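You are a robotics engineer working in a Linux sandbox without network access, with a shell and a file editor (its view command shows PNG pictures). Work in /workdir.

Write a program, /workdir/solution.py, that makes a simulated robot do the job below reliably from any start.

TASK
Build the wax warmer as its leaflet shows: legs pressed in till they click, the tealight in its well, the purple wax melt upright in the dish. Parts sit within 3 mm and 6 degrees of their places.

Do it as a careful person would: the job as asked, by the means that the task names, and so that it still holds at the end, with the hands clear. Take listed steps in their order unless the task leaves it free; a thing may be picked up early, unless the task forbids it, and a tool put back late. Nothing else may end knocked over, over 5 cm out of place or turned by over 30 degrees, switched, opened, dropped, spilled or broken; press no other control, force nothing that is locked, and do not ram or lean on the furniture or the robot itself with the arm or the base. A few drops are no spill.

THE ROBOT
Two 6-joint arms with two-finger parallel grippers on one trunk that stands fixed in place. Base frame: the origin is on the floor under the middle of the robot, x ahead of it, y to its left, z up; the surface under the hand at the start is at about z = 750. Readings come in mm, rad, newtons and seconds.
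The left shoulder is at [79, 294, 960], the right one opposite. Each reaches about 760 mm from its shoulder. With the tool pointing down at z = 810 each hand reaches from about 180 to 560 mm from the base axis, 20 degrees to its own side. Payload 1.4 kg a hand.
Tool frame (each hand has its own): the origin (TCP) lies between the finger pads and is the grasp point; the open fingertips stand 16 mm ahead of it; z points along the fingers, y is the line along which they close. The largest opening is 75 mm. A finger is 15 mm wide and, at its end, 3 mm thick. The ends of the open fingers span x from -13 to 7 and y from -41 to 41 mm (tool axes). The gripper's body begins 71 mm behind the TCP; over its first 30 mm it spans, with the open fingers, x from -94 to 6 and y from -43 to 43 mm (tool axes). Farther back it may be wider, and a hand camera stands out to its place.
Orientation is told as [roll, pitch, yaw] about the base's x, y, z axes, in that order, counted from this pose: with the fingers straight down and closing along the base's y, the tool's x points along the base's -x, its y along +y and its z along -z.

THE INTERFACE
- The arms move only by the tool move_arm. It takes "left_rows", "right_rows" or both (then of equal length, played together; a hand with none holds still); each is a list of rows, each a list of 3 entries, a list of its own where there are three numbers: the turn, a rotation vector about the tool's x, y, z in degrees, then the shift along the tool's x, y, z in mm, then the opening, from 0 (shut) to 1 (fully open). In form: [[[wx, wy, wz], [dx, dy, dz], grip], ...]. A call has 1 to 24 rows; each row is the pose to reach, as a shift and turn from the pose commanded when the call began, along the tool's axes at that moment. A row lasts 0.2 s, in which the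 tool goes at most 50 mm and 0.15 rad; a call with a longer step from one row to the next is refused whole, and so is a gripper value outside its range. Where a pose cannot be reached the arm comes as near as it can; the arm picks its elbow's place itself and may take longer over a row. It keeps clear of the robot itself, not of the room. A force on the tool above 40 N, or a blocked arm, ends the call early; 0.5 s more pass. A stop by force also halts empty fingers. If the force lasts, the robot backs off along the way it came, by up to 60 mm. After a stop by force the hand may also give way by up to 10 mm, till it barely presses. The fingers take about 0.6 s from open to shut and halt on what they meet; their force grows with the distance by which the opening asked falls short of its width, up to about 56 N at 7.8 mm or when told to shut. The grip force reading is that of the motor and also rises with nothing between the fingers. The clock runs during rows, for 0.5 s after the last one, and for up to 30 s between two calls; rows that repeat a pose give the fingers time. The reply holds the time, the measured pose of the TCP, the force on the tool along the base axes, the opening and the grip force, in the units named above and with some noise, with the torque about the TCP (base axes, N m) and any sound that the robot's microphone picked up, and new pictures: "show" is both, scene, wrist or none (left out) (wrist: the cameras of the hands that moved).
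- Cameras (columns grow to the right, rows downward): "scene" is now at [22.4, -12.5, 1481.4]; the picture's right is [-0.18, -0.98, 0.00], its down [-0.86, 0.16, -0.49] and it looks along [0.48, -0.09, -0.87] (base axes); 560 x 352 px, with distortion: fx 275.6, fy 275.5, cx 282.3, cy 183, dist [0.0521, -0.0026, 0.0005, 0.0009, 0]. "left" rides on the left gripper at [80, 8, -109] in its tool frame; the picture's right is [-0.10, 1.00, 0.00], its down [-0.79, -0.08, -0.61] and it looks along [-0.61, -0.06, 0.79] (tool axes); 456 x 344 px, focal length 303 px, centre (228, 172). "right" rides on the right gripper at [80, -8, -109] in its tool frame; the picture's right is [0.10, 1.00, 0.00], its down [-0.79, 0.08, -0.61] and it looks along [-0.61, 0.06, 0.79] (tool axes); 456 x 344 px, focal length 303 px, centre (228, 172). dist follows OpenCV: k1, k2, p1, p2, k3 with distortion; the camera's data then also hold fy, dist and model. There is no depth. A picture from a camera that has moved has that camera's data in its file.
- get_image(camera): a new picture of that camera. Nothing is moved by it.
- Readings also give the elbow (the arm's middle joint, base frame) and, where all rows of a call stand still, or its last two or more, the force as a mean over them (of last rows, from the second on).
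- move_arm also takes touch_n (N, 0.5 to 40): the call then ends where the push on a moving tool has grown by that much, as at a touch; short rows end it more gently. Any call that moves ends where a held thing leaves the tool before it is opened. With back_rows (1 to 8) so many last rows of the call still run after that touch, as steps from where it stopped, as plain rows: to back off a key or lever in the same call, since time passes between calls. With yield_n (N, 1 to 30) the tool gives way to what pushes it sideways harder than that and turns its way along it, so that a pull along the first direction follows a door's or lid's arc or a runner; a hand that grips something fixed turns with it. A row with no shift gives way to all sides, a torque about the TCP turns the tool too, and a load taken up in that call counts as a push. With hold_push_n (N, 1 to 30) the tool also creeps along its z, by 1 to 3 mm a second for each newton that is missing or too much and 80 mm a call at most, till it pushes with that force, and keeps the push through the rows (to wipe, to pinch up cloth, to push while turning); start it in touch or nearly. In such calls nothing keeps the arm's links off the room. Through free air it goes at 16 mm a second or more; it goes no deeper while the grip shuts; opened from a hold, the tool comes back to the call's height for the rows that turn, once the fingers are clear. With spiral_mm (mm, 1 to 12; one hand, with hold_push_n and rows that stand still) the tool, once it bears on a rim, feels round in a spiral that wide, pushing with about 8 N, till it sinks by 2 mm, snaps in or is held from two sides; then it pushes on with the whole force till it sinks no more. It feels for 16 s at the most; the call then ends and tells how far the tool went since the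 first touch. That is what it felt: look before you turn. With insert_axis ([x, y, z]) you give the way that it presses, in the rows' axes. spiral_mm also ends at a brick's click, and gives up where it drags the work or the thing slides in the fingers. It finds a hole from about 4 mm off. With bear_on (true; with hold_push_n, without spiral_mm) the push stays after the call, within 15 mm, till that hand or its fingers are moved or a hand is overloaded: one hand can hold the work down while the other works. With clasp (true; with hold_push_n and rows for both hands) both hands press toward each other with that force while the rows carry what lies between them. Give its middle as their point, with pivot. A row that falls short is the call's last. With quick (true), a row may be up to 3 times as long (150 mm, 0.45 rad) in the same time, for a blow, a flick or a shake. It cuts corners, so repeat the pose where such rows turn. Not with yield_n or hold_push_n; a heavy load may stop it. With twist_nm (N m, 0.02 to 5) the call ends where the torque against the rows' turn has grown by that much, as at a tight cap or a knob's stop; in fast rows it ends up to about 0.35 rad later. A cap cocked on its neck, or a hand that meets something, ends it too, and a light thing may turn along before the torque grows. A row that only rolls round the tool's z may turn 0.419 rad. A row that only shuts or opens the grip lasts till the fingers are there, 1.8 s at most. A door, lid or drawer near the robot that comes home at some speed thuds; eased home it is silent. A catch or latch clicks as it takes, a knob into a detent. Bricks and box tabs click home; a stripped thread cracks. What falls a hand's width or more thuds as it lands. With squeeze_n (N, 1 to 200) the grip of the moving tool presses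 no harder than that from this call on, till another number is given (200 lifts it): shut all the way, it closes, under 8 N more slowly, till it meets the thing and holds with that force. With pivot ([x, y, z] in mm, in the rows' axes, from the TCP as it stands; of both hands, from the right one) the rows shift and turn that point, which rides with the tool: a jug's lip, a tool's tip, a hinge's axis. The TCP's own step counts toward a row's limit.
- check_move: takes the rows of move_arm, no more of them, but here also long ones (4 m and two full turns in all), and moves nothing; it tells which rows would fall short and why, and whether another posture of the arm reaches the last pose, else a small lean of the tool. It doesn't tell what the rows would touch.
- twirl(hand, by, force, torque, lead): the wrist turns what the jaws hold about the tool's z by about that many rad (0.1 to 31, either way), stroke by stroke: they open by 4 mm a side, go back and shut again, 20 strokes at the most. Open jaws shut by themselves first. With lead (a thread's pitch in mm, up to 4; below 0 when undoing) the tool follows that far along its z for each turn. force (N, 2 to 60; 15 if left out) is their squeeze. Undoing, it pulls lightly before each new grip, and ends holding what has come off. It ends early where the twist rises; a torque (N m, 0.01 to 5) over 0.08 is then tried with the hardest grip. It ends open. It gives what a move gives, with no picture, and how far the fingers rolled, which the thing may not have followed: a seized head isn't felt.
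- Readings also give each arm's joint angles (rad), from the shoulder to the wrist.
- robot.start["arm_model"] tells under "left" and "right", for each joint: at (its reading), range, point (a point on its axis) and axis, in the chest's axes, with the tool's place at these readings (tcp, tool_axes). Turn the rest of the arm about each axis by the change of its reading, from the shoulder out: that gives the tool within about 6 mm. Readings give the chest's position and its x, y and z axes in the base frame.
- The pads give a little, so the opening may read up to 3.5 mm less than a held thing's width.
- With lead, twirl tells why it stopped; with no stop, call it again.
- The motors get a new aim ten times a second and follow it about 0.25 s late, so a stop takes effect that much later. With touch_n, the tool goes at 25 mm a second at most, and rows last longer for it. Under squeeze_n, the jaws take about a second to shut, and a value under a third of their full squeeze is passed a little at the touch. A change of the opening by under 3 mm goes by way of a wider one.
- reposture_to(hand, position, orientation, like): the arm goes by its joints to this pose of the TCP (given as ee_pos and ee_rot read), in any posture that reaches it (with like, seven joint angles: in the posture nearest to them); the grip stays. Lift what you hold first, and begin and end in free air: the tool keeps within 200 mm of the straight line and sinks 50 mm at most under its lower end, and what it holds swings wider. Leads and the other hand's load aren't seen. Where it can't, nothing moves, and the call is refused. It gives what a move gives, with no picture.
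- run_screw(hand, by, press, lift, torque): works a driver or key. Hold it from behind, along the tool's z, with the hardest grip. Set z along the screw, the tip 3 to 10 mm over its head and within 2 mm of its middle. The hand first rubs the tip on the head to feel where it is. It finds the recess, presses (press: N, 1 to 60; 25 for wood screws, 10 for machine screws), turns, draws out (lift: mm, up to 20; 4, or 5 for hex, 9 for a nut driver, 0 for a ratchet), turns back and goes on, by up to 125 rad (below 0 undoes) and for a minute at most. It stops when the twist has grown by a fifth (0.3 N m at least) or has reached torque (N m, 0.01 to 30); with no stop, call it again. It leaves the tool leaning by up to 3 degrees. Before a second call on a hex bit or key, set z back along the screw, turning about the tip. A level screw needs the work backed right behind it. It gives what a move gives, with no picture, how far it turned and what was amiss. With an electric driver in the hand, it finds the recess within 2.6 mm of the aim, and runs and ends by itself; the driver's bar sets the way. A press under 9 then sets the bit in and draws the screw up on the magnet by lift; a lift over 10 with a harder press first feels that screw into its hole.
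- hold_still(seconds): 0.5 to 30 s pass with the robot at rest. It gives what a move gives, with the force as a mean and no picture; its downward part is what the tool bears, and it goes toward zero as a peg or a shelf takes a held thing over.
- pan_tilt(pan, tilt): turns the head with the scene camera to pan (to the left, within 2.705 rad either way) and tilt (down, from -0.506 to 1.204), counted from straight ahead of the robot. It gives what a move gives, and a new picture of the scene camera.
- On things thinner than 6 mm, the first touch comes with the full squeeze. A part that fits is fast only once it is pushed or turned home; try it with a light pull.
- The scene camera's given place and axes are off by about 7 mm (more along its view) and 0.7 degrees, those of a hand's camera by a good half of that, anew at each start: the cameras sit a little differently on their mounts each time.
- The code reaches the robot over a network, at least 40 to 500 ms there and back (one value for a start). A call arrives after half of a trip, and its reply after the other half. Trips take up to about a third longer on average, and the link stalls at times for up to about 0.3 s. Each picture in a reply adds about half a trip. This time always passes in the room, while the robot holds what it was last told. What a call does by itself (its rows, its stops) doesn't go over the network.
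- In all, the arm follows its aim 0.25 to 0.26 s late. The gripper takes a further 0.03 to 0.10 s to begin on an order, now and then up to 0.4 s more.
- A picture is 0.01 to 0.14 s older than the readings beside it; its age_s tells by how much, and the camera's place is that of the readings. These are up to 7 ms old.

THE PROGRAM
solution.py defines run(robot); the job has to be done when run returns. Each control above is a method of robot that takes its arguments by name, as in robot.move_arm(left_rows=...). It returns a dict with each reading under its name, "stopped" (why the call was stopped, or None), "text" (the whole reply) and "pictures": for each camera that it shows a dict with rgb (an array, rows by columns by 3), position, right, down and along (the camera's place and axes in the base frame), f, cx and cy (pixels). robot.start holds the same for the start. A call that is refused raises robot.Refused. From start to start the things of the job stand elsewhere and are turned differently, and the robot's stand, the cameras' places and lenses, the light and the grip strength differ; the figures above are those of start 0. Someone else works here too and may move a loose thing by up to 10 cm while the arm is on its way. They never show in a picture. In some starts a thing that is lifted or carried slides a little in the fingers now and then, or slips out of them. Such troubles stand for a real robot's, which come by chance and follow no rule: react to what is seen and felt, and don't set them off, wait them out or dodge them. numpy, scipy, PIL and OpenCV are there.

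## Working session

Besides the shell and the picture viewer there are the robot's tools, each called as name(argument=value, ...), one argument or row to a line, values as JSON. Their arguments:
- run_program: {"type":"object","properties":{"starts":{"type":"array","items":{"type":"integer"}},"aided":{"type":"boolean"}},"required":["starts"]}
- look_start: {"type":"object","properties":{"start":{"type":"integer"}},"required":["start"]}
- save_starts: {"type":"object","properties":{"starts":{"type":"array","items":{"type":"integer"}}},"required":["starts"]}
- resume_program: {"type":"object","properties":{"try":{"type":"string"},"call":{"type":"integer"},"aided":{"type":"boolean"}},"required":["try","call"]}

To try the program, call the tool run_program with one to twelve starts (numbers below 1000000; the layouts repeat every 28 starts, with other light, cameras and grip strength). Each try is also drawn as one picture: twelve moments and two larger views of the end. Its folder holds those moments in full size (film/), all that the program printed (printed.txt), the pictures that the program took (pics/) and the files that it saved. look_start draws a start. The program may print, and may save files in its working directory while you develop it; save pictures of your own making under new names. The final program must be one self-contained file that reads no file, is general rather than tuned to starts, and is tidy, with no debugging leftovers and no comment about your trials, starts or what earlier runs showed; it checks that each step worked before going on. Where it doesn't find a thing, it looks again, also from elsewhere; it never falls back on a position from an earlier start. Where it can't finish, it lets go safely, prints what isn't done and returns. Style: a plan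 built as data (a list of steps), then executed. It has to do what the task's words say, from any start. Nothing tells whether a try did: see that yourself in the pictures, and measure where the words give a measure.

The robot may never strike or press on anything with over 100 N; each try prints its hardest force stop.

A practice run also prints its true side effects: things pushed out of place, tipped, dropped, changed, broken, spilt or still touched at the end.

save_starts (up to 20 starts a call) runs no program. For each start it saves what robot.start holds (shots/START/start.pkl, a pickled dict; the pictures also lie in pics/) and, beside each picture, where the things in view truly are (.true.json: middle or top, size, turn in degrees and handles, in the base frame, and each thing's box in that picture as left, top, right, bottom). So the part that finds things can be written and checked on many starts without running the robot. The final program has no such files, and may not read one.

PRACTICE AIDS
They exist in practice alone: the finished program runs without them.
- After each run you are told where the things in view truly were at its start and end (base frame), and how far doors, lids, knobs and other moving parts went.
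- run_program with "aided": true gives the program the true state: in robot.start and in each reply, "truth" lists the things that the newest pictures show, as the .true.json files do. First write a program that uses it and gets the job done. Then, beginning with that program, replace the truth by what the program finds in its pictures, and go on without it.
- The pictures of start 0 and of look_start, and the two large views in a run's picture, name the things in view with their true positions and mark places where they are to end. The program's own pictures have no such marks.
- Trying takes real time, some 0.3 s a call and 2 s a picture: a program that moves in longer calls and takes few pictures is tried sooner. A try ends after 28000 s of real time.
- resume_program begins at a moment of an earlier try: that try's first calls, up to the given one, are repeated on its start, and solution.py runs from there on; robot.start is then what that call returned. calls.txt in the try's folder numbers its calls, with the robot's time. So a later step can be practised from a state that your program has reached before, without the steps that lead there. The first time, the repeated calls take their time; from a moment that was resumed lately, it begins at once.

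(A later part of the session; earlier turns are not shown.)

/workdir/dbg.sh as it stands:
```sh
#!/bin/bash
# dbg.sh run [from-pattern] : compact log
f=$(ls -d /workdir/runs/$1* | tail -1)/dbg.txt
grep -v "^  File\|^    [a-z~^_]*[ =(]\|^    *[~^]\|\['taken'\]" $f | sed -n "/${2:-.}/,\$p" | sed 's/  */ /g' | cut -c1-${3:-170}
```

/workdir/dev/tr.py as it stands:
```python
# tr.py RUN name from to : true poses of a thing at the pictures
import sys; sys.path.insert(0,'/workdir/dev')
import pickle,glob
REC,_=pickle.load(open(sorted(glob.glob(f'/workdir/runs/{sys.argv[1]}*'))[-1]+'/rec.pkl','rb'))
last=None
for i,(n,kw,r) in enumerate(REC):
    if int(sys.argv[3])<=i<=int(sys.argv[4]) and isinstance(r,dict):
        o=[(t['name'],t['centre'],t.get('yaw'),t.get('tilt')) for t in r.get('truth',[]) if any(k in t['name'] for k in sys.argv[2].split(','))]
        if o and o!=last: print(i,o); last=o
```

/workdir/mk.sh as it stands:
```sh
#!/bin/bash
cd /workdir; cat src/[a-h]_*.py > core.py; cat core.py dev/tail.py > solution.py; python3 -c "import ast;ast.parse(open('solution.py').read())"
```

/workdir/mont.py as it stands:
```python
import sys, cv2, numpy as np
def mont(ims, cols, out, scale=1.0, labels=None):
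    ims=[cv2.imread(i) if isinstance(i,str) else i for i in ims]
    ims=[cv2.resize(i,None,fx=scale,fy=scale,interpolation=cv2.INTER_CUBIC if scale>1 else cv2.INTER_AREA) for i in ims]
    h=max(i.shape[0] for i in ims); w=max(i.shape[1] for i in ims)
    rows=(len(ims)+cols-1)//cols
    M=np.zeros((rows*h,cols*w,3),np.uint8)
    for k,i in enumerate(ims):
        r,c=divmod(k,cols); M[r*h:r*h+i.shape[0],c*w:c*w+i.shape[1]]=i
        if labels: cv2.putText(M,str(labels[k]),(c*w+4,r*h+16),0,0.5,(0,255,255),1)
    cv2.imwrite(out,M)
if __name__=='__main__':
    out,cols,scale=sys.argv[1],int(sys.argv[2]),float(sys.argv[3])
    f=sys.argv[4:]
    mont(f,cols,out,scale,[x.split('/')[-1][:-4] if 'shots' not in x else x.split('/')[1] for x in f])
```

```bash
cd /workdir && cat src/h_job.py; cat inj.sh; cat dev/tail.py
```

```text
# ---------------------------------------------------------------- the job

# The part goes to `seat` in the support's axes (in the room's, with no support), sinking `depth` from where it
# could first touch. It is pushed there with `push` newtons, or with none just set down; one that `clicks` is then
# pressed home.
Step = namedtuple('Step', 'name part support seat depth push clicks', defaults=[False])

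PRESSES = (9, 12, 17, 23, 30)
ATTEMPTS = 8


def seat_at(x, y, z):
    return frame(position=(x, y, z))


def pooled(part, costs):
    """Costs by arm and kind of hold, with the spins that come to the same for the part along an axis of their own."""
    return costs.reshape(*costs.shape[:2], 3 if part.shape.keyed else len(SPINS), -1)


class Job(Scene):
    def __init__(self, robot):
        super().__init__(robot)
        self.mounted, self.tried = [], []

    def plan(self):
        return [Step('tealight in its well', self.tealight, self.base, seat_at(0, 0, 17), 5, 3),
                Step('first leg pressed in', None, self.base, None, 11, 6, True),
                Step('second leg pressed in', None, self.base, None, 11, 6, True),
                Step('third leg pressed in', None, self.base, None, 11, 6, True),
                Step('ring on the legs', self.ring, self.base, seat_at(0, 0, 97), 12, 2),
                Step('dish in the ring', self.dish, self.ring, seat_at(0, 0, -6), 6, 0),
                Step('melt in the dish', self.melt, self.dish, seat_at(0, 0, 5), 21, 0)]

    def complete(self, step):
        """Fill in which leg goes next and into which hole: the nearest leg into the farthest free hole."""
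        if step.part is not None:
            return step
        away = lambda T: np.linalg.norm(T[:2, 3])
        leg = min((leg for leg in self.legs if leg not in self.mounted),
                  key=lambda leg: (leg.known and leg.parent is self.block, away(leg.pose())))
        holes = self.vacant(self.base, [seat_at(*hole, 11) for hole in HOLES], leg)
        return step._replace(part=leg, seat=max(holes, key=lambda hole: away(self.base.pose() @ hole)))

    def vacant(self, support, holes, leg):
        taken = [other.relative() for other in self.legs if other is not leg and other.parent is support]
        return [hole for hole in holes if all(np.linalg.norm((T - hole)[:2, 3]) > 20 for T in taken)]

    def seat_pose(self, step):
        T = step.seat if step.support is None else step.support.pose() @ step.seat
        if step.support in (self.ring, self.dish):
            T[:2, 3] = (T[:2, 3] + self.base.pose()[:2, 3]) / 2
        return T

    def offset(self, step):
        return (step.part.pose() - self.seat_pose(step))[:3, 3]

    def entered(self, step):
        """Whether a leg is far enough in its hole to stick there."""
        offset = self.offset(step)
        return step.clicks and offset[2] < step.depth - 2.5 and np.linalg.norm(offset[:2]) < 3 and self.upright(step)

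    def upright(self, step):
        return tilt_of(invert(self.seat_pose(step)) @ step.part.pose()) < 5 * DEG

    def seated(self, step, tolerance):
        place = step.part.pose()[:3, 3]
        off_axis = max(np.linalg.norm((place - thing.pose()[:3, 3])[:2]) for thing in (step.support, self.base))
        return off_axis < tolerance and abs(self.offset(step)[2]) < 2.5 and self.upright(step)

    # choosing a grasp

    def stops(self, part):
        """Lists of places to put a part down and take it anew: its block, else on the table, upright at best.

        A part that cannot be turned all the way is let go leaning, and tips the rest by itself.
        """
        shape, spots = part.shape, []
        if shape is LEG:
            yield [Step('leg put back', part, self.block, slot, 11, 2) for slot in self.vacant(self.block, SLOTS, part)]
        grid = self.corner() + list(product(range(-330, -130, 20), range(0, 640, 20), [10]))
        free = np.min([thing.distance(grid) for thing in self.things() if thing is not part], 0)
        merits = np.minimum(free, 110) - 0.1 * np.linalg.norm(grid - part.middle(), axis=1) - 0.15 * abs(grid[:, 0] - 380)
        for i in np.argsort(-merits):
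            if free[i] > max(shape.radius, shape.height / 2) + 12 and len(spots) < 4:
                if all(np.linalg.norm(grid[i] - spot) > 110 for spot in spots):
                    spots.append(grid[i])
        for (tilt, height), lean in product(shape.rests[:2], (0, 12, 25)):
            middle = TABLE + height * np.cos(lean * DEG) + shape.radius * np.sin(lean * DEG)
            headings = np.arange(0, 360 if tilt + lean else 1, 30) * DEG
            yield [Step(f'{shape.name} put down', part, None, shape.lying(heading, tilt + lean, [*spot[:2], middle]), 4, 0)
                   for spot, heading in product(spots, headings)]

    def grasp_costs(self, part, T, holds, kinds, width=None):
        """The cost of each hold of some kinds, with each arm, for a part at T."""
        slack = 0.5 if tilt_of(T) < 0.1 else 5.0
        costs = np.full((2, *holds.shape[:2]), np.inf)
        for side, arm in enumerate(self.arms):
            costs[side, kinds] = self.room(arm).hold_costs(part, T @ holds[kinds], width or opening_for(part.shape, T), slack)
        return pooled(part, costs)

    def carry_costs(self, step, arm):
        """The cost of bringing the held part to a seat, for each spin of it."""
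        spins = SPINS[::12] if step.part.shape.keyed and step.support else SPINS
        hands = self.seat_pose(step) @ spins @ invert(step.part.relative())
        return self.room(arm).hold_costs(step.part, hands, arm.width + 8, 3.0), hands

    def next_move(self, step):
        """The arm and hold for the part, and where it goes with them: to its seat, or to a stop on the way."""
        part, (holds, pitches) = step.part, hold_poses(step.part.shape.grip)
        carrier = part.parent if isinstance(part.parent, Arm) else None
        if carrier and (self.entered(step) or self.carry_costs(step, carrier)[0].min() < np.inf):
            return carrier, None, step
        usable = (pitches >= -65) & (pitches <= 10)
        goal = self.grasp_costs(part, self.seat_pose(step), holds, usable, part.shape.grip.width + 8).min(2)
        goal += (0.7 * abs(pitches + 24) + 1.5 * np.maximum(-pitches - 35, 0) + 0.5 * holds[:, 0, 2, 3])[:, None]

        def onward(stop):
            """The cost of the way to a stop, and of going on from there unless the part is left to tip."""
            T, cost = self.seat_pose(stop), 0
            if stop.support or any(abs(tilt * DEG - tilt_of(T)) < 0.01 for tilt, _ in part.shape.rests):
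                cost = (self.grasp_costs(part, T, holds, usable).min(2) + goal).min()
            return min(cost, 500) + 0.15 * np.linalg.norm(T[:3, 3] - part.middle())

        if carrier:
            return carrier, None, self.put_down(carrier, onward)
        picks = self.grasp_costs(part, part.pose(), holds, np.ones(len(holds), bool)) + self.repeats(part, holds)
        possible = np.isfinite(picks).any((0, 2, 3))
        for moves in chain([[step]], self.stops(part)):
            arrivals = [goal if move is step else self.grasp_costs(part, self.seat_pose(move), holds, possible).min(2)
                        + onward(move) for move in moves]
            totals = np.array([picks + arrival[:, :, None] for arrival in arrivals]).reshape(-1, 2, *holds.shape[:2])
            if np.isfinite(totals).any():
                move, side, kind, spin = np.unravel_index(totals.argmin(), totals.shape)
                self.tried.append((part, side, (part.pose() @ holds[kind, spin])[:3, :3]))
                return self.arms[side], holds[kind, spin], moves[move]
        raise Mishap(f'no hand can bring the {part.shape.name} to its place')

    def repeats(self, part, holds):
        """An added cost for holds like those that were tried on the part before."""
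        costs, turns = np.zeros((2, *holds.shape[:2])), (part.pose() @ holds)[..., :3, :3]
        for old, side, R in self.tried:
            costs[side] += 15 * (old is part) * ((turns * R).sum((-1, -2)) > 2.9)
        return pooled(part, costs)

    def put_down(self, arm, onward=lambda stop: 0):
        """The best stop for the part that an arm holds."""
        for stops in self.stops(arm.held):
            costs = [self.carry_costs(stop, arm)[0].min() + onward(stop) for stop in stops]
            if np.isfinite(costs).any():
                return stops[np.argmin(costs)]
        raise Mishap(f'cannot put the {arm.held.shape.name} down')

    # taking a part

    def pick(self, part, arm, hold):
        grip, planned = part.shape.grip, part.pose()
        opening = opening_for(part.shape, planned)
        tip_gap = self.room(arm).grip_gaps(arm.reach(planned @ hold), opening, part)[1]
        hand = lambda gap: raised(part.pose() @ hold, gap + max(0.7 - tip_gap, 0))

        def check():
            if self.look([arm], [part])[1] or np.linalg.norm((part.pose() - planned)[:3, 3]) > 15:
                self.disturb(part)
                part.lost = True
                raise Mishap(f'the {part.shape.name} is not where it was')

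        arm.set_opening(opening)
        self.travel(arm, above(arm, hand(0), 85))
        in_view = np.interp(np.pi - tilt_of(hand(0)), np.array([25, 35, 55]) * DEG, (85, 62, 45))
        if in_view < 80:
            arm.feel(arm.line(hand(in_view)), 20.0)
        check()
        arm.feel(arm.line(hand(33)), 20.0)
        check()
        arm.settle(hand(20), ANCHOR, 1.0)
        check()
        for _ in range(3):
            arm.feel(arm.line(hand(0)), 6.0)
            check()
            if np.linalg.norm((arm.pose() - hand(0))[:3, 3]) < 3.5:
                break
        arm.set_opening(0, squeeze_n=grip.squeeze)
        self.disturb(part)
        if not grip.width - 6 < arm.width < grip.width + 3:
            part.lost = True
            raise Mishap(f'the fingers missed the {part.shape.name}')
        self.take_hold(arm, part)

    def take_hold(self, arm, part):
        """The part now rides with the hand, centred and squared by the fingers."""
        T, offset = invert(arm.pose()) @ part.pose(), part.shape.grip.offset
        along = apply(invert(T), ANCHOR)[2] * UP
        R = rotation(np.cross(T[:3, 2], unit(T[:3, 2] * [1, 0, 1]))) @ T[:3, :3]
        point = apply(T, along)
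        point[1] = np.sign(point[1]) * offset
        part.put(arm, frame(R, point - R @ along), np.zeros(6))
        askew = 0.03 if offset else 0.008
        part.loosen([askew, 0.025, askew, 1.2, 0.5, 1.2], arm.pose())
        arm.held = part
        self.belief.fade(arm.drift, 0.8, DRIFT)

    def check_hold(self, arm, *others, watched=False):
        """See that the part is still in the fingers, and how."""
        part = arm.held
        if arm.holds():
            part.loosen([0.002, 0.01, 0.003, 0.25, 0.05, 0.6], arm.grip_axes())
            self.expect([arm, self.other(arm)][:1 + watched], *others, part)
        if not arm.holds():
            raise Mishap(f'the {part.shape.name} slipped out of the fingers')

    # placing a part

    def place(self, step, arm):
        if not self.entered(step):
            self.carry(step, arm)
        if step.support is None:
            arm.feel(arm.line(self.hand_pose(step, 2)), 8.0)
            step.part.lost = True
            return self.release(arm, None)
        watched = self.watch(step, arm)

        def check():
            self.check_hold(arm, self.block if step.support is self.block else self.base, watched=watched)

        def centre(gap, stride):
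            """Bring the part to a height over its seat, until it is in line with it or has caught on an edge."""
            if abs(self.offset(step)[2] - gap - 7) > 4:
                arm.feel(arm.line(self.hand_pose(step, gap + 7)), stride)
            for _ in range(3):
                arm.settle(self.hand_pose(step, gap), step.part.relative()[:3, 3])
                check()
                offset = self.offset(step)
                if np.linalg.norm(offset[:2]) < 0.8 or (gap < 1 and offset[2] > 4):
                    return

        check()
        for _ in range(5):
            if not self.entered(step):
                centre(step.depth + 3, 12.0)
            if not step.push:
                centre(0.7, 5.0)
            elif self.sink(step, arm) and step.clicks:
                self.mounted.append(step.part)
                return self.release(arm, step.support)
            else:
                check()
            if not step.clicks and self.offset(step)[2] < (max(step.depth / 2, 3) if step.push else 4):
                return self.release(arm, step.support)
        raise Mishap(f'the {step.part.shape.name} does not go into its place')

    def carry(self, step, arm):
        if self.room(arm).clearance(arm.joints(), arm.width) < 20:
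            arm.fly(arm.line(raised(arm.pose(), 32)), 12.0)
        costs, hands = self.carry_costs(step, arm)
        if costs.min() == np.inf:
            raise Mishap(f'cannot bring the {step.part.shape.name} to its place as it is held')
        self.travel(arm, above(arm, hands[costs.argmin()], step.depth + 40))
        self.check_hold(arm)
        arm.feel(arm.line(self.hand_pose(step, step.depth + 20)), 12.0)

    def hand_pose(self, step, gap):
        """The pose of the hand that holds the part squarely over its seat."""
        seat = self.seat_pose(step)
        spin = yaw_of(invert(seat) @ step.part.pose())
        if step.part.shape.keyed and step.support:
            spin -= wrap(spin, 120 * DEG)
        return raised(seat @ frame(rz(spin)) @ invert(step.part.relative()), gap)

    def watch(self, step, arm):
        """Bring the free hand's camera to where it sees the seat from the side."""
        watcher, seat, height = self.other(arm), self.seat_pose(step), step.part.shape.height
        target = apply(seat, 12 * UP)
        turn = wrap(heading_of(arm.pose()) - watcher.sign * 75 * DEG - watcher.heading_to(target))
        must_see = apply(seat, [(0, 0, z) for z in (height if height < 30 else 14, 28, 40)])
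        return self.face(watcher, target, turn, -20, 245, must_see)

    def sink(self, step, arm):
        """Lower the part straight into its seat, push it, and ease off. Tells whether it clicked."""
        level, foot = raised(arm.pose(), -self.offset(step)[2]), step.part.relative()[:3, 3]
        short = lambda: max(self.offset(step)[2], 0)
        clicks = self.link.clicks
        if not self.entered(step):
            arm.follow(arm.line(raised(level, step.depth - 5 if step.clicks else -1)), 3.0)
        arm.press(raised(level, max(short() - 3, -1)), foot, step.push)
        for force in PRESSES if step.clicks else ():
            if self.link.clicks > clicks or (force > 9 and short() > step.depth - 2):
                break
            arm.press(raised(level, max(short() - 2, 0)), foot, force)
        arm.press(raised(level, short() - 1), foot, 0)
        return self.link.clicks > clicks

    def release(self, arm, support):
        part, arm.held = arm.held, None
        part.attach(support)
        arm.set_opening(min(part.shape.grip.width + (5 if support is self.dish else 14), FULL_OPENING))
        top = part.middle()[2] + part.shape.height / 2
        arm.fly(arm.line(raised(arm.pose(), 14)), 6.0)
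        self.rise(arm, max(top + 40 - arm.pose()[2, 3], 15))

    def verify(self, step, arm):
        """Look at the part now that it is let go."""
        part = step.part
        if part in self.mounted:
            return part.put(step.support, step.seat, [0.01, 0.01, 0, 0.3, 0.3, 0.3])
        part.loosen([0.03, 0.03, 0.03, 1.0, 1.0, 1.0])
        if step.support in (self.ring, self.dish):
            step.support.loosen([0, 0, 0, 0.8, 0.8, 0])
        if self.look([arm, self.other(arm)], [part])[1]:
            part.lost = True
            raise Mishap(f'cannot see the {part.shape.name} where it was put')

    def accept(self, step):
        """The part sits in its place; there it lies flat."""
        T = invert(step.support.pose()) @ step.part.pose()
        step.part.put(step.support, frame(rz(yaw_of(T)), (*T[:2, 3], step.seat[2, 3])), [0.003, 0.003, 0.01, 0.5, 0.5, 0.3])
        self.mounted.append(step.part)

    # the whole

    def homes(self, step):
        """The supports and seats that the part of a step may be found in."""
        if step.clicks:
            return [(self.block, slot) for slot in self.vacant(self.block, SLOTS, step.part)] + [(self.base, step.seat)]
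        return [(self.rest, seat_at(0, 0, 14))] * (step.part is self.ring) + [(step.support, step.seat)]

    def mount(self, step):
        self.survey([self.base])
        self.inspect(self.base)
        step = self.complete(step)
        part = step.part
        for _ in range(6):
            if part in self.mounted:
                return
            if not part.known:
                self.find(part, self.homes(step))
            if not isinstance(part.parent, Arm):
                tries = sum(old is part for old, _, _ in self.tried)
                if not step.clicks and self.seated(step, min(2.0 + 0.25 * tries, 3.0)):
                    return self.accept(step)
                self.park()
                self.inspect(part)
            arm, hold, move = self.next_move(step)
            if hold is not None:
                self.pick(part, arm, hold)
            self.place(move, arm)
            if part.known:
                self.verify(move, arm)
        raise Mishap(f'the {part.shape.name} does not sit in its place')

    def prepare(self):
        self.survey(self.untouched)
        self.calibrate()

    def back_off(self):
        """Take the hands straight up from whatever they were at; a leg that sticks in the base stays there."""
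        for arm in self.arms:
            part = arm.held
            if part and not arm.holds():
                part.attach(None)
                part.lost, arm.held = True, None
            elif part and part.shape is LEG and self.base.distance(apply(part.pose(), 2 * UP)) < 0:
                self.release(arm, self.base)
            if arm.grip == 0 and not arm.held:
                arm.set_opening(min(arm.width + 14, FULL_OPENING))
            if self.room(arm).clearance(arm.joints(), arm.width) < 25 or arm.pose()[2, 3] < TABLE + 150:
                self.rise(arm, 70)

    def persist(self, action, *arguments):
        """Try something until it works; the last mishap is passed on."""
        for attempt in range(ATTEMPTS):
            try:
                if attempt:
                    self.back_off()
                return action(*arguments)
            except Mishap as mishap:
                if attempt == ATTEMPTS - 1:
                    raise
                print(f'{mishap}; trying again')

    def withdraw(self):
        """Put down whatever is held, and take the hands away."""
        for arm in self.arms:
            if arm.held:
                self.place(self.put_down(arm), arm)
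        self.park()

    def build(self):
        steps = self.plan()
        try:
            for arm in self.arms:
                Picture(self.link.robot.start['pictures'][arm.side], arm.camera, []).fit(arm)
            self.persist(self.prepare)
            for step in steps:
                self.persist(self.mount, step)
        except Mishap as mishap:
            print(f'giving up: {mishap}')
            print('not done: ' + '; '.join(step.name for step in steps[len(self.mounted):]))
        try:
            self.back_off()
            self.persist(self.withdraw)
        except Mishap as mishap:
            print(f'the hands are not clear: {mishap}')


def run(robot):
    Job(robot).build()
#!/bin/bash
# inj.sh 'python list' : build solution.py with injected faults
cd /workdir; ./mk.sh; python3 - "$1" <<'PY'
import sys
s=open('solution.py').read().replace('INJECT = []\n','INJECT = %s\n'%sys.argv[1]); open('solution.py','w').write(s)
PY


# ======== development hooks (not part of the final program)
import pickle, time, traceback, zlib
DBG = []; REC = []; DRAW = {}
def say(*a): DBG.append(' '.join(str(x) for x in a))
np.set_printoptions(suppress=True, precision=1, linewidth=200)
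class Spy:
    def __init__(s, robot): s.r = robot; s.start = robot.start; s.Refused = robot.Refused; REC.append(('start', None, robot.start))
    def __getattr__(s, name):
        def f(**kw):
            try: r = getattr(s.r, name)(**kw)
            except s.r.Refused as e:
                REC.append((name, kw, str(e))); say('REFUSED', name, e); raise
            REC.append((name, kw, r))
            extra = [x for x in r['text'].split('\n') if x and not x.startswith(('left_', 'right_', 'chest', 'head', 'time', 'left joints', 'right joints', 'picture', 'truth', 'stops so far', 'stopped in'))]
            if name == 'move_arm':
                side = 'left' if 'left_rows' in kw else 'right'
                say(f'  #{len(REC)-1} {side[0]} n{len(kw[side+"_rows"])} p', np.array(r[side+'_ee_pos']), 'F', np.round(r[side+'_force']).astype(int), 'w', r[side+'_gripper_width'], r['stopped'] or '', extra or '')
            elif extra and extra != ['taken']: say('  #', len(REC)-1, name, extra)
            return r
        return f
JOB = [None]; STEP = [None]; FOCUS = []; INR = [0]
def hook(cls, name, before=None, after=None):
    old = getattr(cls, name)
    def new(self, *a, **k):
        c = before(self, *a, **k) if before else None
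        r = old(self, *a, **k)
        if after: after(self, r, c, *a, **k)
        return r
    setattr(cls, name, new)
def nm(b): return b.side if isinstance(b, Arm) else b.shape.name
class Note:
    def __init__(s, p): s.n, s.name, s.log, s.marks = p.n, p.name, p.log, p.marks
    def __str__(s): return f'  pic #{s.n} {s.name} ' + ' '.join(s.log)
def _pic(self, r, c, *a, **k):
    self.n = len(REC)-1; self.name = a[1].parent.side[0] if a[1].parent else 's'; self.log = []; self.marks = []
    DBG.append(Note(self))
hook(Picture, '__init__', after=_pic)
def _snd(self, r, c, *a, **k):
    lag = self.command-self.reading
    if abs(lag).max() > 0.025: DBG[-1] = str(DBG[-1]) + ' lag ' + str(np.round(1000*lag).astype(int))
hook(Arm, 'send', after=_snd)
def _fit0(self, body, *a, **k):
    return invert(self.camera.pose()) @ body.pose()
def _fit(self, r, c, body, *a, **k):
    if not r or INR[0]: return
    o = self.outline(body)
    if len(o.pixels) < 5: return
    off, found = self.find_edges(o, o.pixels, 2)
    good = found & (abs(off) < 1.1); sure = o.sure; d = np.linalg.norm((invert(self.camera.pose()) @ body.pose() - c)[:3, 3])
    if not FOCUS or body in FOCUS: self.log.append(f'{nm(body)[:5]}{"" if r > 0 else "!"}({len(off)} {100*good[sure].mean() if sure.any() else 0:.0f} d{d:.1f})')
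    self.marks.append((o.pixels, good, r > 0))
hook(Picture, 'fit', _fit0, _fit)
_weigh = weigh
def weigh(pictures, body, guesses):
    cs = [_fit0(p, body) for p in pictures]; INR[0] = 1; lost = body.lost
    r = _weigh(pictures, body, guesses); INR[0] = 0
    for p, c in zip(pictures, cs): _fit(p, r or -1, c, body)
    if lost: say(f'  WEIGH {nm(body)} merit {r:.1f} middle', body.middle(), 'tilt %.0f' % (tilt_of(body.pose())/DEG), 'dir %.0f' % (np.arctan2(body.pose()[1, 2], body.pose()[0, 2])/DEG), 'on', body.parent and nm(body.parent), f'cpu {time.process_time():.0f}')
    return r
hook(Picture, 'search', after=lambda self, r, c, mark, *a, **k: self.log.append(f'[{mark.colour} {r[0][0]:.2f} {r[1][0]:.2f}]'))
for _n in ('survey', 'calibrate', 'pick', 'place', 'release', 'find', 'back_off'):
    hook(Job, _n, lambda self, *a, _n=_n, **k: say(_n, f'cpu {time.process_time():.0f}'))
hook(Job, 'identify', lambda self, part, spot, homes: say('identify at', spot[:3, 3], round(yaw_of(spot)/DEG)))
def _look(self, r, c, arms, focus=()):
    FOCUS.clear(); st = STEP[0]
    for th in focus:
        if st and th is st.part and (isinstance(th.parent, Arm) or th.parent is st.support):
            o = invert(self.seat_pose(st)) @ th.pose()
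            say('  =', 'off', self.offset(st), 'tilt %.1f' % (tilt_of(o)/DEG), *(('yaw %.1f' % wrap(yaw_of(o)/DEG, 120),) if th is self.ring else ()), *(('in hand', th.relative()[:3, 3], '%.1f' % (np.arctan2(th.relative()[0, 2], -th.relative()[2, 2])/DEG)) if isinstance(th.parent, Arm) else ()))
hook(Job, 'look', lambda self, arms, focus=(): FOCUS.__setitem__(slice(None), focus), after=_look)
def _nm(self, g, c, step):
    if g[1] is None: say('GRASP held', g[2].name, self.seat_pose(g[2])[:3, 3]); return
    H = step.part.pose() @ g[1]
    say('GRASP', g[2].name, g[0].side, 'pitch', round(np.arctan2(g[1][2, 0], -g[1][2, 2])/DEG * -1), 'h %.0f' % g[1][2, 3], 'head', round(heading_of(H)/DEG), 'q', np.round(g[0].inverse(H), 1), 'to', self.seat_pose(g[2])[:3, 3], f'cpu {time.process_time():.0f}')
hook(Job, 'next_move', after=_nm)
hook(Job, 'place', lambda self, step, arm: STEP.__setitem__(0, step))
hook(Job, '__init__', lambda self, *a: JOB.__setitem__(0, self))
_mi = Mishap.__init__
def _m(self, *a): say('MISHAP', *a); _mi(self, *a)
Mishap.__init__ = _m
INJECT = []
def _tip(job, part, tilts):
    """Put a part on the table at the given tilts, one after the other, and forget where it is."""
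    holds, pitches = hold_poses(part.shape.grip)
    for tilt, middle in tilts:
        for attempt in range(4):
            try:
                if attempt: job.back_off()
                job.survey([job.base])
                if not part.known: job.find(part, [])
                if isinstance(part.parent, Arm):
                    arm = part.parent; job.place(job.put_down(arm), arm); part.lost = True; job.find(part, [])
                job.park(); job.inspect(part)
                spots = []
                for s in [st for sts in job.stops(part) for st in sts if st.support is None][:4]: spots.append(s.seat[:2, 3])
                moves = [Step('tip', part, None, part.shape.lying(h*DEG, tilt, [*sp, TABLE + middle]), 4, 0) for sp in spots[:3] for h in range(0, 360 if tilt else 1, 30)]
                picks = job.grasp_costs(part, part.pose(), holds, np.ones(len(holds), bool)); possible = np.isfinite(picks).any((0, 2, 3))
                totals = np.array([picks + job.grasp_costs(part, job.seat_pose(m), holds, possible).min(2)[:, :, None] for m in moves]).reshape(-1, 2, *holds.shape[:2])
                if not np.isfinite(totals).any(): say('INJECT impossible', nm(part), tilt); return
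                m, side, kind, spin = np.unravel_index(totals.argmin(), totals.shape)
                say('INJECT', nm(part), tilt, 'pitch', pitches[kind], side)
                job.pick(part, job.arms[side], holds[kind, spin]); job.place(moves[m], job.arms[side]); part.lost = True
                break
            except Mishap: pass
def _inject(self, r, c):
    while INJECT:
        name, tilts = INJECT.pop(0)
        part = self.legs[1] if name == 'leg' else getattr(self, name)
        _tip(self, part, tilts)
        if INJECT:
            try: self.find(part, [])
            except Mishap: pass
    say('INJECTED')
hook(Job, 'prepare', after=_inject)
_run = run
def finish():
    job = JOB[0]
    if job:
        for th in job.things(): say('END', nm(th), th.pose()[:3, 3], round(yaw_of(th.pose())/DEG), 'tilt %.1f' % (tilt_of(th.pose())/DEG))
    open('dbg.txt', 'w').write('\n'.join(str(x) for x in DBG) + '\n')
def run(robot):
    try: _run(Spy(robot))
    except Exception:
        say(traceback.format_exc()); print(traceback.format_exc()[-90:])
    finish()
    for name, kw, r in REC:
        if isinstance(r, dict):
            for c in r['pictures'].values():
                if not isinstance(c['rgb'], bytes): c['rgb'] = cv2.imencode('.png', np.ascontiguousarray(c['rgb']))[1].tobytes()
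    pickle.dump((REC, [(n.n, n.name, n.marks) for n in DBG if isinstance(n, Note)]), open('rec.pkl', 'wb'))
```

```bash
cd /workdir && ls runs | tail -8; ./dbg.sh 028_start9 | grep -n "GRASP\|MISHAP\|WEIGH\|identify\|INJECT\|pic.*\[" | cut -c1-200 | head -90
```

```text
025_start6
026_start11
026_start12
026_start17
026_start7
027_start0
027_start9
028_start9
8: pic #5 s [white 0.66 0.58] leafl(29 93 d14.1) [green 1.00 0.35] base(30 100 d2.2) base(71 100 d0.6) [wood 0.85 0.56] leg b(9 100 d0.9) [black 0.80 0.19] ring(41 100 d1.7
27:INJECT dish 70 pitch -45 1
42:MISHAP the dish is not where it was
48: pic #47 s base(71 100 d0.0) leg b(9 89 d0.0) ring(83 69 d0.1) teali(16 79 d0.1) [purple 1.00 0.00]
50: pic #48 s [white 0.99 0.09]
51:identify at [ 373. -437. 768.] 0
57: WEIGH dish merit 6.9 middle [ 371.9 -433.3 763.1] tilt 0 dir 120 on None cpu 39
63:INJECT dish 70 pitch 25 1
89: pic #85 s base(71 100 d0.0) leg b(9 100 d0.1) ring(83 71 d0.1) teali(16 86 d0.1) [purple 1.00 0.00]
91: pic #86 s [white 0.99 0.10]
92:identify at [ 415. -449. 768.] 0
99: WEIGH dish merit 5.3 middle [ 411.7 -444.1 763. ] tilt 0 dir 153 on None cpu 67
105:INJECT impossible dish 140
107: pic #99 s [white 0.99 0.10]
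108:identify at [ 415. -449. 768.] 0
120: pic #111 s base(71 100 d0.0) leg b(9 100 d0.0) ring(83 69 d0.1) teali(16 79 d0.0) [purple 1.00 0.00]
121:INJECT tealight 80 pitch -40 0
151: pic #141 s base(71 100 d0.0) leg b(9 100 d0.0) ring(83 78 d0.0) [purple 0.99 0.00]
153: pic #142 s [wax 0.00 0.00]
154: pic #144 s [wax 0.00 0.00]
155: pic #146 s [wax 0.00 0.00]
156: pic #148 s [wax 0.00 0.00]
158: pic #150 l [wax 0.00 0.00]
161: pic #153 l [wax 0.00 0.00]
164: pic #156 r [wax 0.00 0.00]
167: pic #159 r [wax 0.00 0.00]
168:MISHAP cannot find the tealight
172: pic #162 s base(71 100 d0.2) leg b(9 100 d0.2) ring(83 78 d0.5) [purple 1.00 0.00]
174: pic #163 s [wax 0.00 0.00]
175: pic #165 s [wax 0.00 0.00]
176: pic #167 s [wax 0.00 0.00]
177: pic #169 s [wax 0.00 0.00]
179: pic #171 l [wax 0.00 0.00]
182: pic #174 l [wax 0.00 0.00]
185: pic #177 r [wax 0.00 0.00]
188: pic #180 r [wax 0.00 0.00]
189:MISHAP cannot find the tealight
193: pic #183 s base(71 100 d0.3) leg b(9 100 d0.1) ring(83 75 d0.3) [purple 1.00 0.00]
195: pic #184 s [wax 0.00 0.00]
196: pic #186 s [wax 0.00 0.00]
197: pic #188 s [wax 0.00 0.00]
198: pic #190 s [wax 0.00 0.00]
200: pic #192 l [wax 0.00 0.00]
203: pic #195 l [wax 0.00 0.00]
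206: pic #198 r [wax 0.00 0.00]
209: pic #201 r [wax 0.00 0.00]
210:MISHAP cannot find the tealight
214: pic #204 s base(71 100 d0.3) leg b(9 89 d0.1) ring(83 76 d0.4) [purple 1.00 0.00]
216: pic #205 s [wax 0.00 0.00]
217: pic #207 s [wax 0.00 0.00]
218: pic #209 s [wax 0.00 0.00]
219: pic #211 s [wax 0.00 0.00]
221: pic #213 l [wax 0.00 0.00]
224: pic #216 l [wax 0.00 0.00]
227: pic #219 r [wax 0.00 0.00]
230: pic #222 r [wax 0.00 0.00]
231:MISHAP cannot find the tealight
234: pic #225 s [wax 0.00 0.00]
235: pic #227 s [wax 0.00 0.00]
236: pic #229 s [wax 0.00 0.00]
237: pic #231 s [wax 0.00 0.00]
239: pic #233 l [wax 0.00 0.00]
242: pic #236 l [wax 0.00 0.00]
245: pic #239 r [wax 0.00 0.00]
248: pic #242 r [wax 0.00 0.00]
249:MISHAP cannot find the tealight
252: pic #245 s base(71 100 d0.3) leg b(9 100 d0.1) ring(83 80 d0.3) [purple 0.99 0.00]
253:INJECT ring 0 pitch -30 0
282: pic #274 s [black 0.86 0.21]
283:identify at [ 361. -131. 768.] 0
290: WEIGH ring merit 9.7 middle [ 367.3 -134.4 753.8] tilt 0 dir -134 on None cpu 154
296: pic #286 s base(71 100 d0.0) leg b(9 89 d0.0) [purple 1.00 0.00]
297:INJECT leg 70 pitch -60 1
322:MISHAP the right hand met something
329: pic #317 s base(71 100 d0.1) leg b(10 90 d0.1) [purple 0.99 0.00]
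376: pic #361 s [wood 0.55 0.37]
377:identify at [ 667. -140. 756.] -6
385: WEIGH leg merit 0.6 middle [ 663. -168.8 755.7] tilt 90 dir 155 on None cpu 180
386:identify at [412. 64. 756.] -12
396: WEIGH leg merit -2.0 middle [ 662.7 -168.8 755.7] tilt 90 dir 155 on None cpu 183
397:identify at [364. 79. 756.] -24
406: WEIGH leg merit -4.0 middle [ 662.7 -168.8 755.7] tilt 90 dir 155 on None cpu 186
411: pic #394 s [wood 0.53 0.35]
412: pic #396 s [wood 0.59 0.40]
413: pic #398 s [wood 0.52 0.39]
415: pic #400 l [wood 0.54 0.23]
416:identify at [559. -77. 756.] -90
424: WEIGH leg merit 0.9 middle [569.6 -97.3 755.7] tilt 90 dir 90 on None cpu 199
430: pic #414 l [wood 0.96 0.57]
431:identify at [ 625.1 -145.8 776.5] -42
```

```bash
cd /workdir && cat show.py dev/rp.py dbg.sh; ls dev
```

```text
# usage: show.py run scale cols n1 n2 ... [raw]   draws the fitted points on recorded pictures
import sys,pickle,glob,cv2,numpy as np
from mont import mont
run=sorted(glob.glob(f'/workdir/runs/{sys.argv[1]}*'))[-1]; k=float(sys.argv[2]); cols=int(sys.argv[3])
REC,NOTES=pickle.load(open(run+'/rec.pkl','rb')); ims=[]; raw='raw' in sys.argv; lab=[]
for a in sys.argv[4:]:
    if a=='raw': continue
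    n,*crop=a.split(':'); n=int(n); r=REC[n][2]; c=list(r['pictures'].values())[0]
    im=cv2.imdecode(np.frombuffer(c['rgb'],np.uint8),1)[...,::-1].copy()
    if 'dist' in c:
        K=np.array([[c['f'],0,c['cx']],[0,c['fy'],c['cy']],[0,0,1]]); im=cv2.undistort(im,K,np.array(c['dist']))
    im=cv2.resize(im,None,fx=k,fy=k,interpolation=cv2.INTER_CUBIC)
    for m,name,marks in NOTES:
        if m==n and not raw:
            for px,good,ok in marks:
                for p,g in zip(px,good): cv2.circle(im,tuple((p*k).astype(int)),1,((0,255,0) if g else (0,0,255)) if ok else (255,0,255),-1)
    if crop: x0,y0,x1,y1=[int(int(v)*k) for v in crop[0].split(',')]; im=im[y0:y1,x0:x1]
    elif 'dist' not in c: im=im[:int(275*k)]
    ims.append(im); lab.append(n)
mont(ims,cols,'/workdir/v/a.png',1,lab)
# replay helpers
import sys,pickle,glob,cv2,numpy as np
sys.path.insert(0,'/workdir')
from core import *
np.set_printoptions(suppress=True,precision=2,linewidth=200)
def load(run):
    REC,_=pickle.load(open(sorted(glob.glob(f'/workdir/runs/{run}*'))[-1]+'/rec.pkl','rb'))
    for n,kw,r in REC:
        if isinstance(r,dict):
            for c in r['pictures'].values(): c['rgb']=cv2.imdecode(np.frombuffer(c['rgb'],np.uint8),1)
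    return REC
class Fake:
    Refused=RuntimeError
    def __init__(s,REC): s.start=REC[0][2]
def at(job,r):
    if 'left_joint angles' not in r: return
    job.link.reply=r
    for a in job.arms: a.take_reading()
#!/bin/bash
# dbg.sh run [from-pattern] : compact log
f=$(ls -d /workdir/runs/$1* | tail -1)/dbg.txt
grep -v "^  File\|^    [a-z~^_]*[ =(]\|^    *[~^]\|\['taken'\]" $f | sed -n "/${2:-.}/,\$p" | sed 's/  */ /g' | cut -c1-${3:-170}
ana.py
arm_overlay.py
e1.py
e2.py
e3.py
e4.py
e5.py
e6.py
f1.py
f2.py
f3.py
f4.py
f5.py
f6.py
first_fit.py
fit0.py
fits.pkl
fits2.pkl
g1.py
g2.py
g3.py
k0.py
kin.py
lib0.py
lib1.py
plans.py
r1.py
rp.py
slips.py
t1.py
tail.py
tr.py
truth.py
x1.py
x1a.py
```

```bash
cd /workdir && python3 show.py 028_start9 1.5 2 142 153 150 361 raw; ./dbg.sh 028_start9 "INJECT leg" 150 | grep  "GRASP\|MISHAP\|WEIGH\|identify\|INJECT\|END" | sed -n 8,30p; python3 dev/tr.py 028_start9 "leg" 290 330 | tail -12 | cut -c1-200
```

```text
 WEIGH leg merit -4.0 middle [ 662.7 -168.8 755.7] tilt 90 dir 155 on None cpu 186
identify at [559. -77. 756.] -90
 WEIGH leg merit 0.9 middle [569.6 -97.3 755.7] tilt 90 dir 90 on None cpu 199
identify at [ 625.1 -145.8 776.5] -42
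 WEIGH leg merit 0.0 middle [569.6 -97.3 755.7] tilt 90 dir 90 on None cpu 205
identify at [ 685. -203. 756.] -42
 WEIGH leg merit 0.0 middle [569.6 -97.3 755.7] tilt 90 dir 90 on None cpu 206
identify at [385. 85. 756.] -6
 WEIGH leg merit -0.5 middle [569.6 -97.4 755.7] tilt 90 dir 90 on None cpu 214
MISHAP cannot find the leg
identify at [ 652. -143. 756.] 0
 WEIGH leg merit 0.0 middle [569.5 -97.4 755.7] tilt 90 dir 90 on None cpu 219
identify at [ 703. -143. 756.] -6
 WEIGH leg merit -0.5 middle [569.4 -97.4 755.7] tilt 90 dir 90 on None cpu 222
identify at [370. 79. 756.] -30
 WEIGH leg merit -2.0 middle [569.4 -97.5 755.7] tilt 90 dir 90 on None cpu 225
identify at [388. 70. 756.] -30
 WEIGH leg merit -1.2 middle [569.4 -97.4 755.7] tilt 90 dir 90 on None cpu 230
identify at [ 667. -140. 756.] -24
 WEIGH leg merit 0.0 middle [569.4 -97.4 755.7] tilt 90 dir 90 on None cpu 238
identify at [559. -77. 756.] -90
 WEIGH leg merit 4.5 middle [572.1 -98.7 759.4] tilt 90 dir -94 on None cpu 244
INJECT impossible leg 70
314 [('warmer leg', [598.0, -87.0, 810.0], 84.0, 0), ('warmer leg', [166.0, -74.0, 1031.0], 154.0, 45), ('warmer leg', [588.0, -186.0, 810.0], 85.0, 0)]
315 [('warmer leg', [598.0, -87.0, 810.0], 84.0, 0), ('warmer leg', [198.0, -508.0, 1036.0], 35.0, 44), ('warmer leg', [588.0, -186.0, 810.0], 85.0, 0)]
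316 [('warmer leg', [598.0, -87.0, 810.0], 84.0, 0), ('warmer leg', [175.0, -522.0, 1036.0], 29.0, 44), ('warmer leg', [588.0, -186.0, 810.0], 85.0, 0)]
317 [('warmer leg', [598.0, -87.0, 810.0], 84.0, 0), ('warmer leg', [174.0, -522.0, 1036.0], 29.0, 44), ('warmer leg', [588.0, -186.0, 810.0], 85.0, 0)]
318 [('warmer leg', [598.0, -87.0, 810.0], 84.0, 0), ('warmer leg', [497.0, -154.0, 917.0], 103.0, 21), ('warmer leg', [588.0, -186.0, 810.0], 85.0, 0), ('leg block', [593.0, -137.0, 761.0], -95.0, 0)
319 [('warmer leg', [598.0, -87.0, 810.0], 84.0, 0), ('warmer leg', [589.0, -136.0, 852.0], 95.0, 2), ('warmer leg', [588.0, -186.0, 810.0], 85.0, 0), ('leg block', [593.0, -137.0, 761.0], -95.0, 0)]
322 [('warmer leg', [598.0, -87.0, 810.0], 84.0, 0), ('warmer leg', [592.0, -141.0, 838.0], 95.0, 1), ('warmer leg', [588.0, -186.0, 810.0], 85.0, 0), ('leg block', [593.0, -137.0, 761.0], -95.0, 0)]
323 [('warmer leg', [598.0, -87.0, 810.0], 84.0, 0), ('warmer leg', [591.0, -141.0, 837.0], 95.0, 1), ('warmer leg', [588.0, -186.0, 810.0], 85.0, 0), ('leg block', [593.0, -137.0, 761.0], -95.0, 0)]
324 [('warmer leg', [598.0, -87.0, 810.0], 84.0, 0), ('warmer leg', [591.0, -142.0, 837.0], 95.0, 1), ('warmer leg', [588.0, -186.0, 810.0], 85.0, 0), ('leg block', [593.0, -137.0, 761.0], -95.0, 0)]
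328 [('warmer leg', [598.0, -87.0, 810.0], 84.0, 0), ('warmer leg', [593.0, -135.0, 830.0], 95.0, 0), ('warmer leg', [588.0, -186.0, 810.0], 85.0, 0), ('leg block', [593.0, -137.0, 761.0], -95.0, 0)]
329 [('warmer leg', [598.0, -87.0, 810.0], 84.0, 0), ('warmer leg', [592.0, -135.0, 824.0], 95.0, 0), ('warmer leg', [588.0, -186.0, 810.0], 85.0, 0), ('leg block', [593.0, -137.0, 761.0], -95.0, 0)]
330 [('warmer leg', [598.0, -87.0, 810.0], 84.0, 0), ('warmer leg', [593.0, -138.0, 825.0], 95.0, 0), ('warmer leg', [588.0, -186.0, 810.0], 85.0, 0), ('leg block', [593.0, -137.0, 761.0], -95.0, 0)]
```

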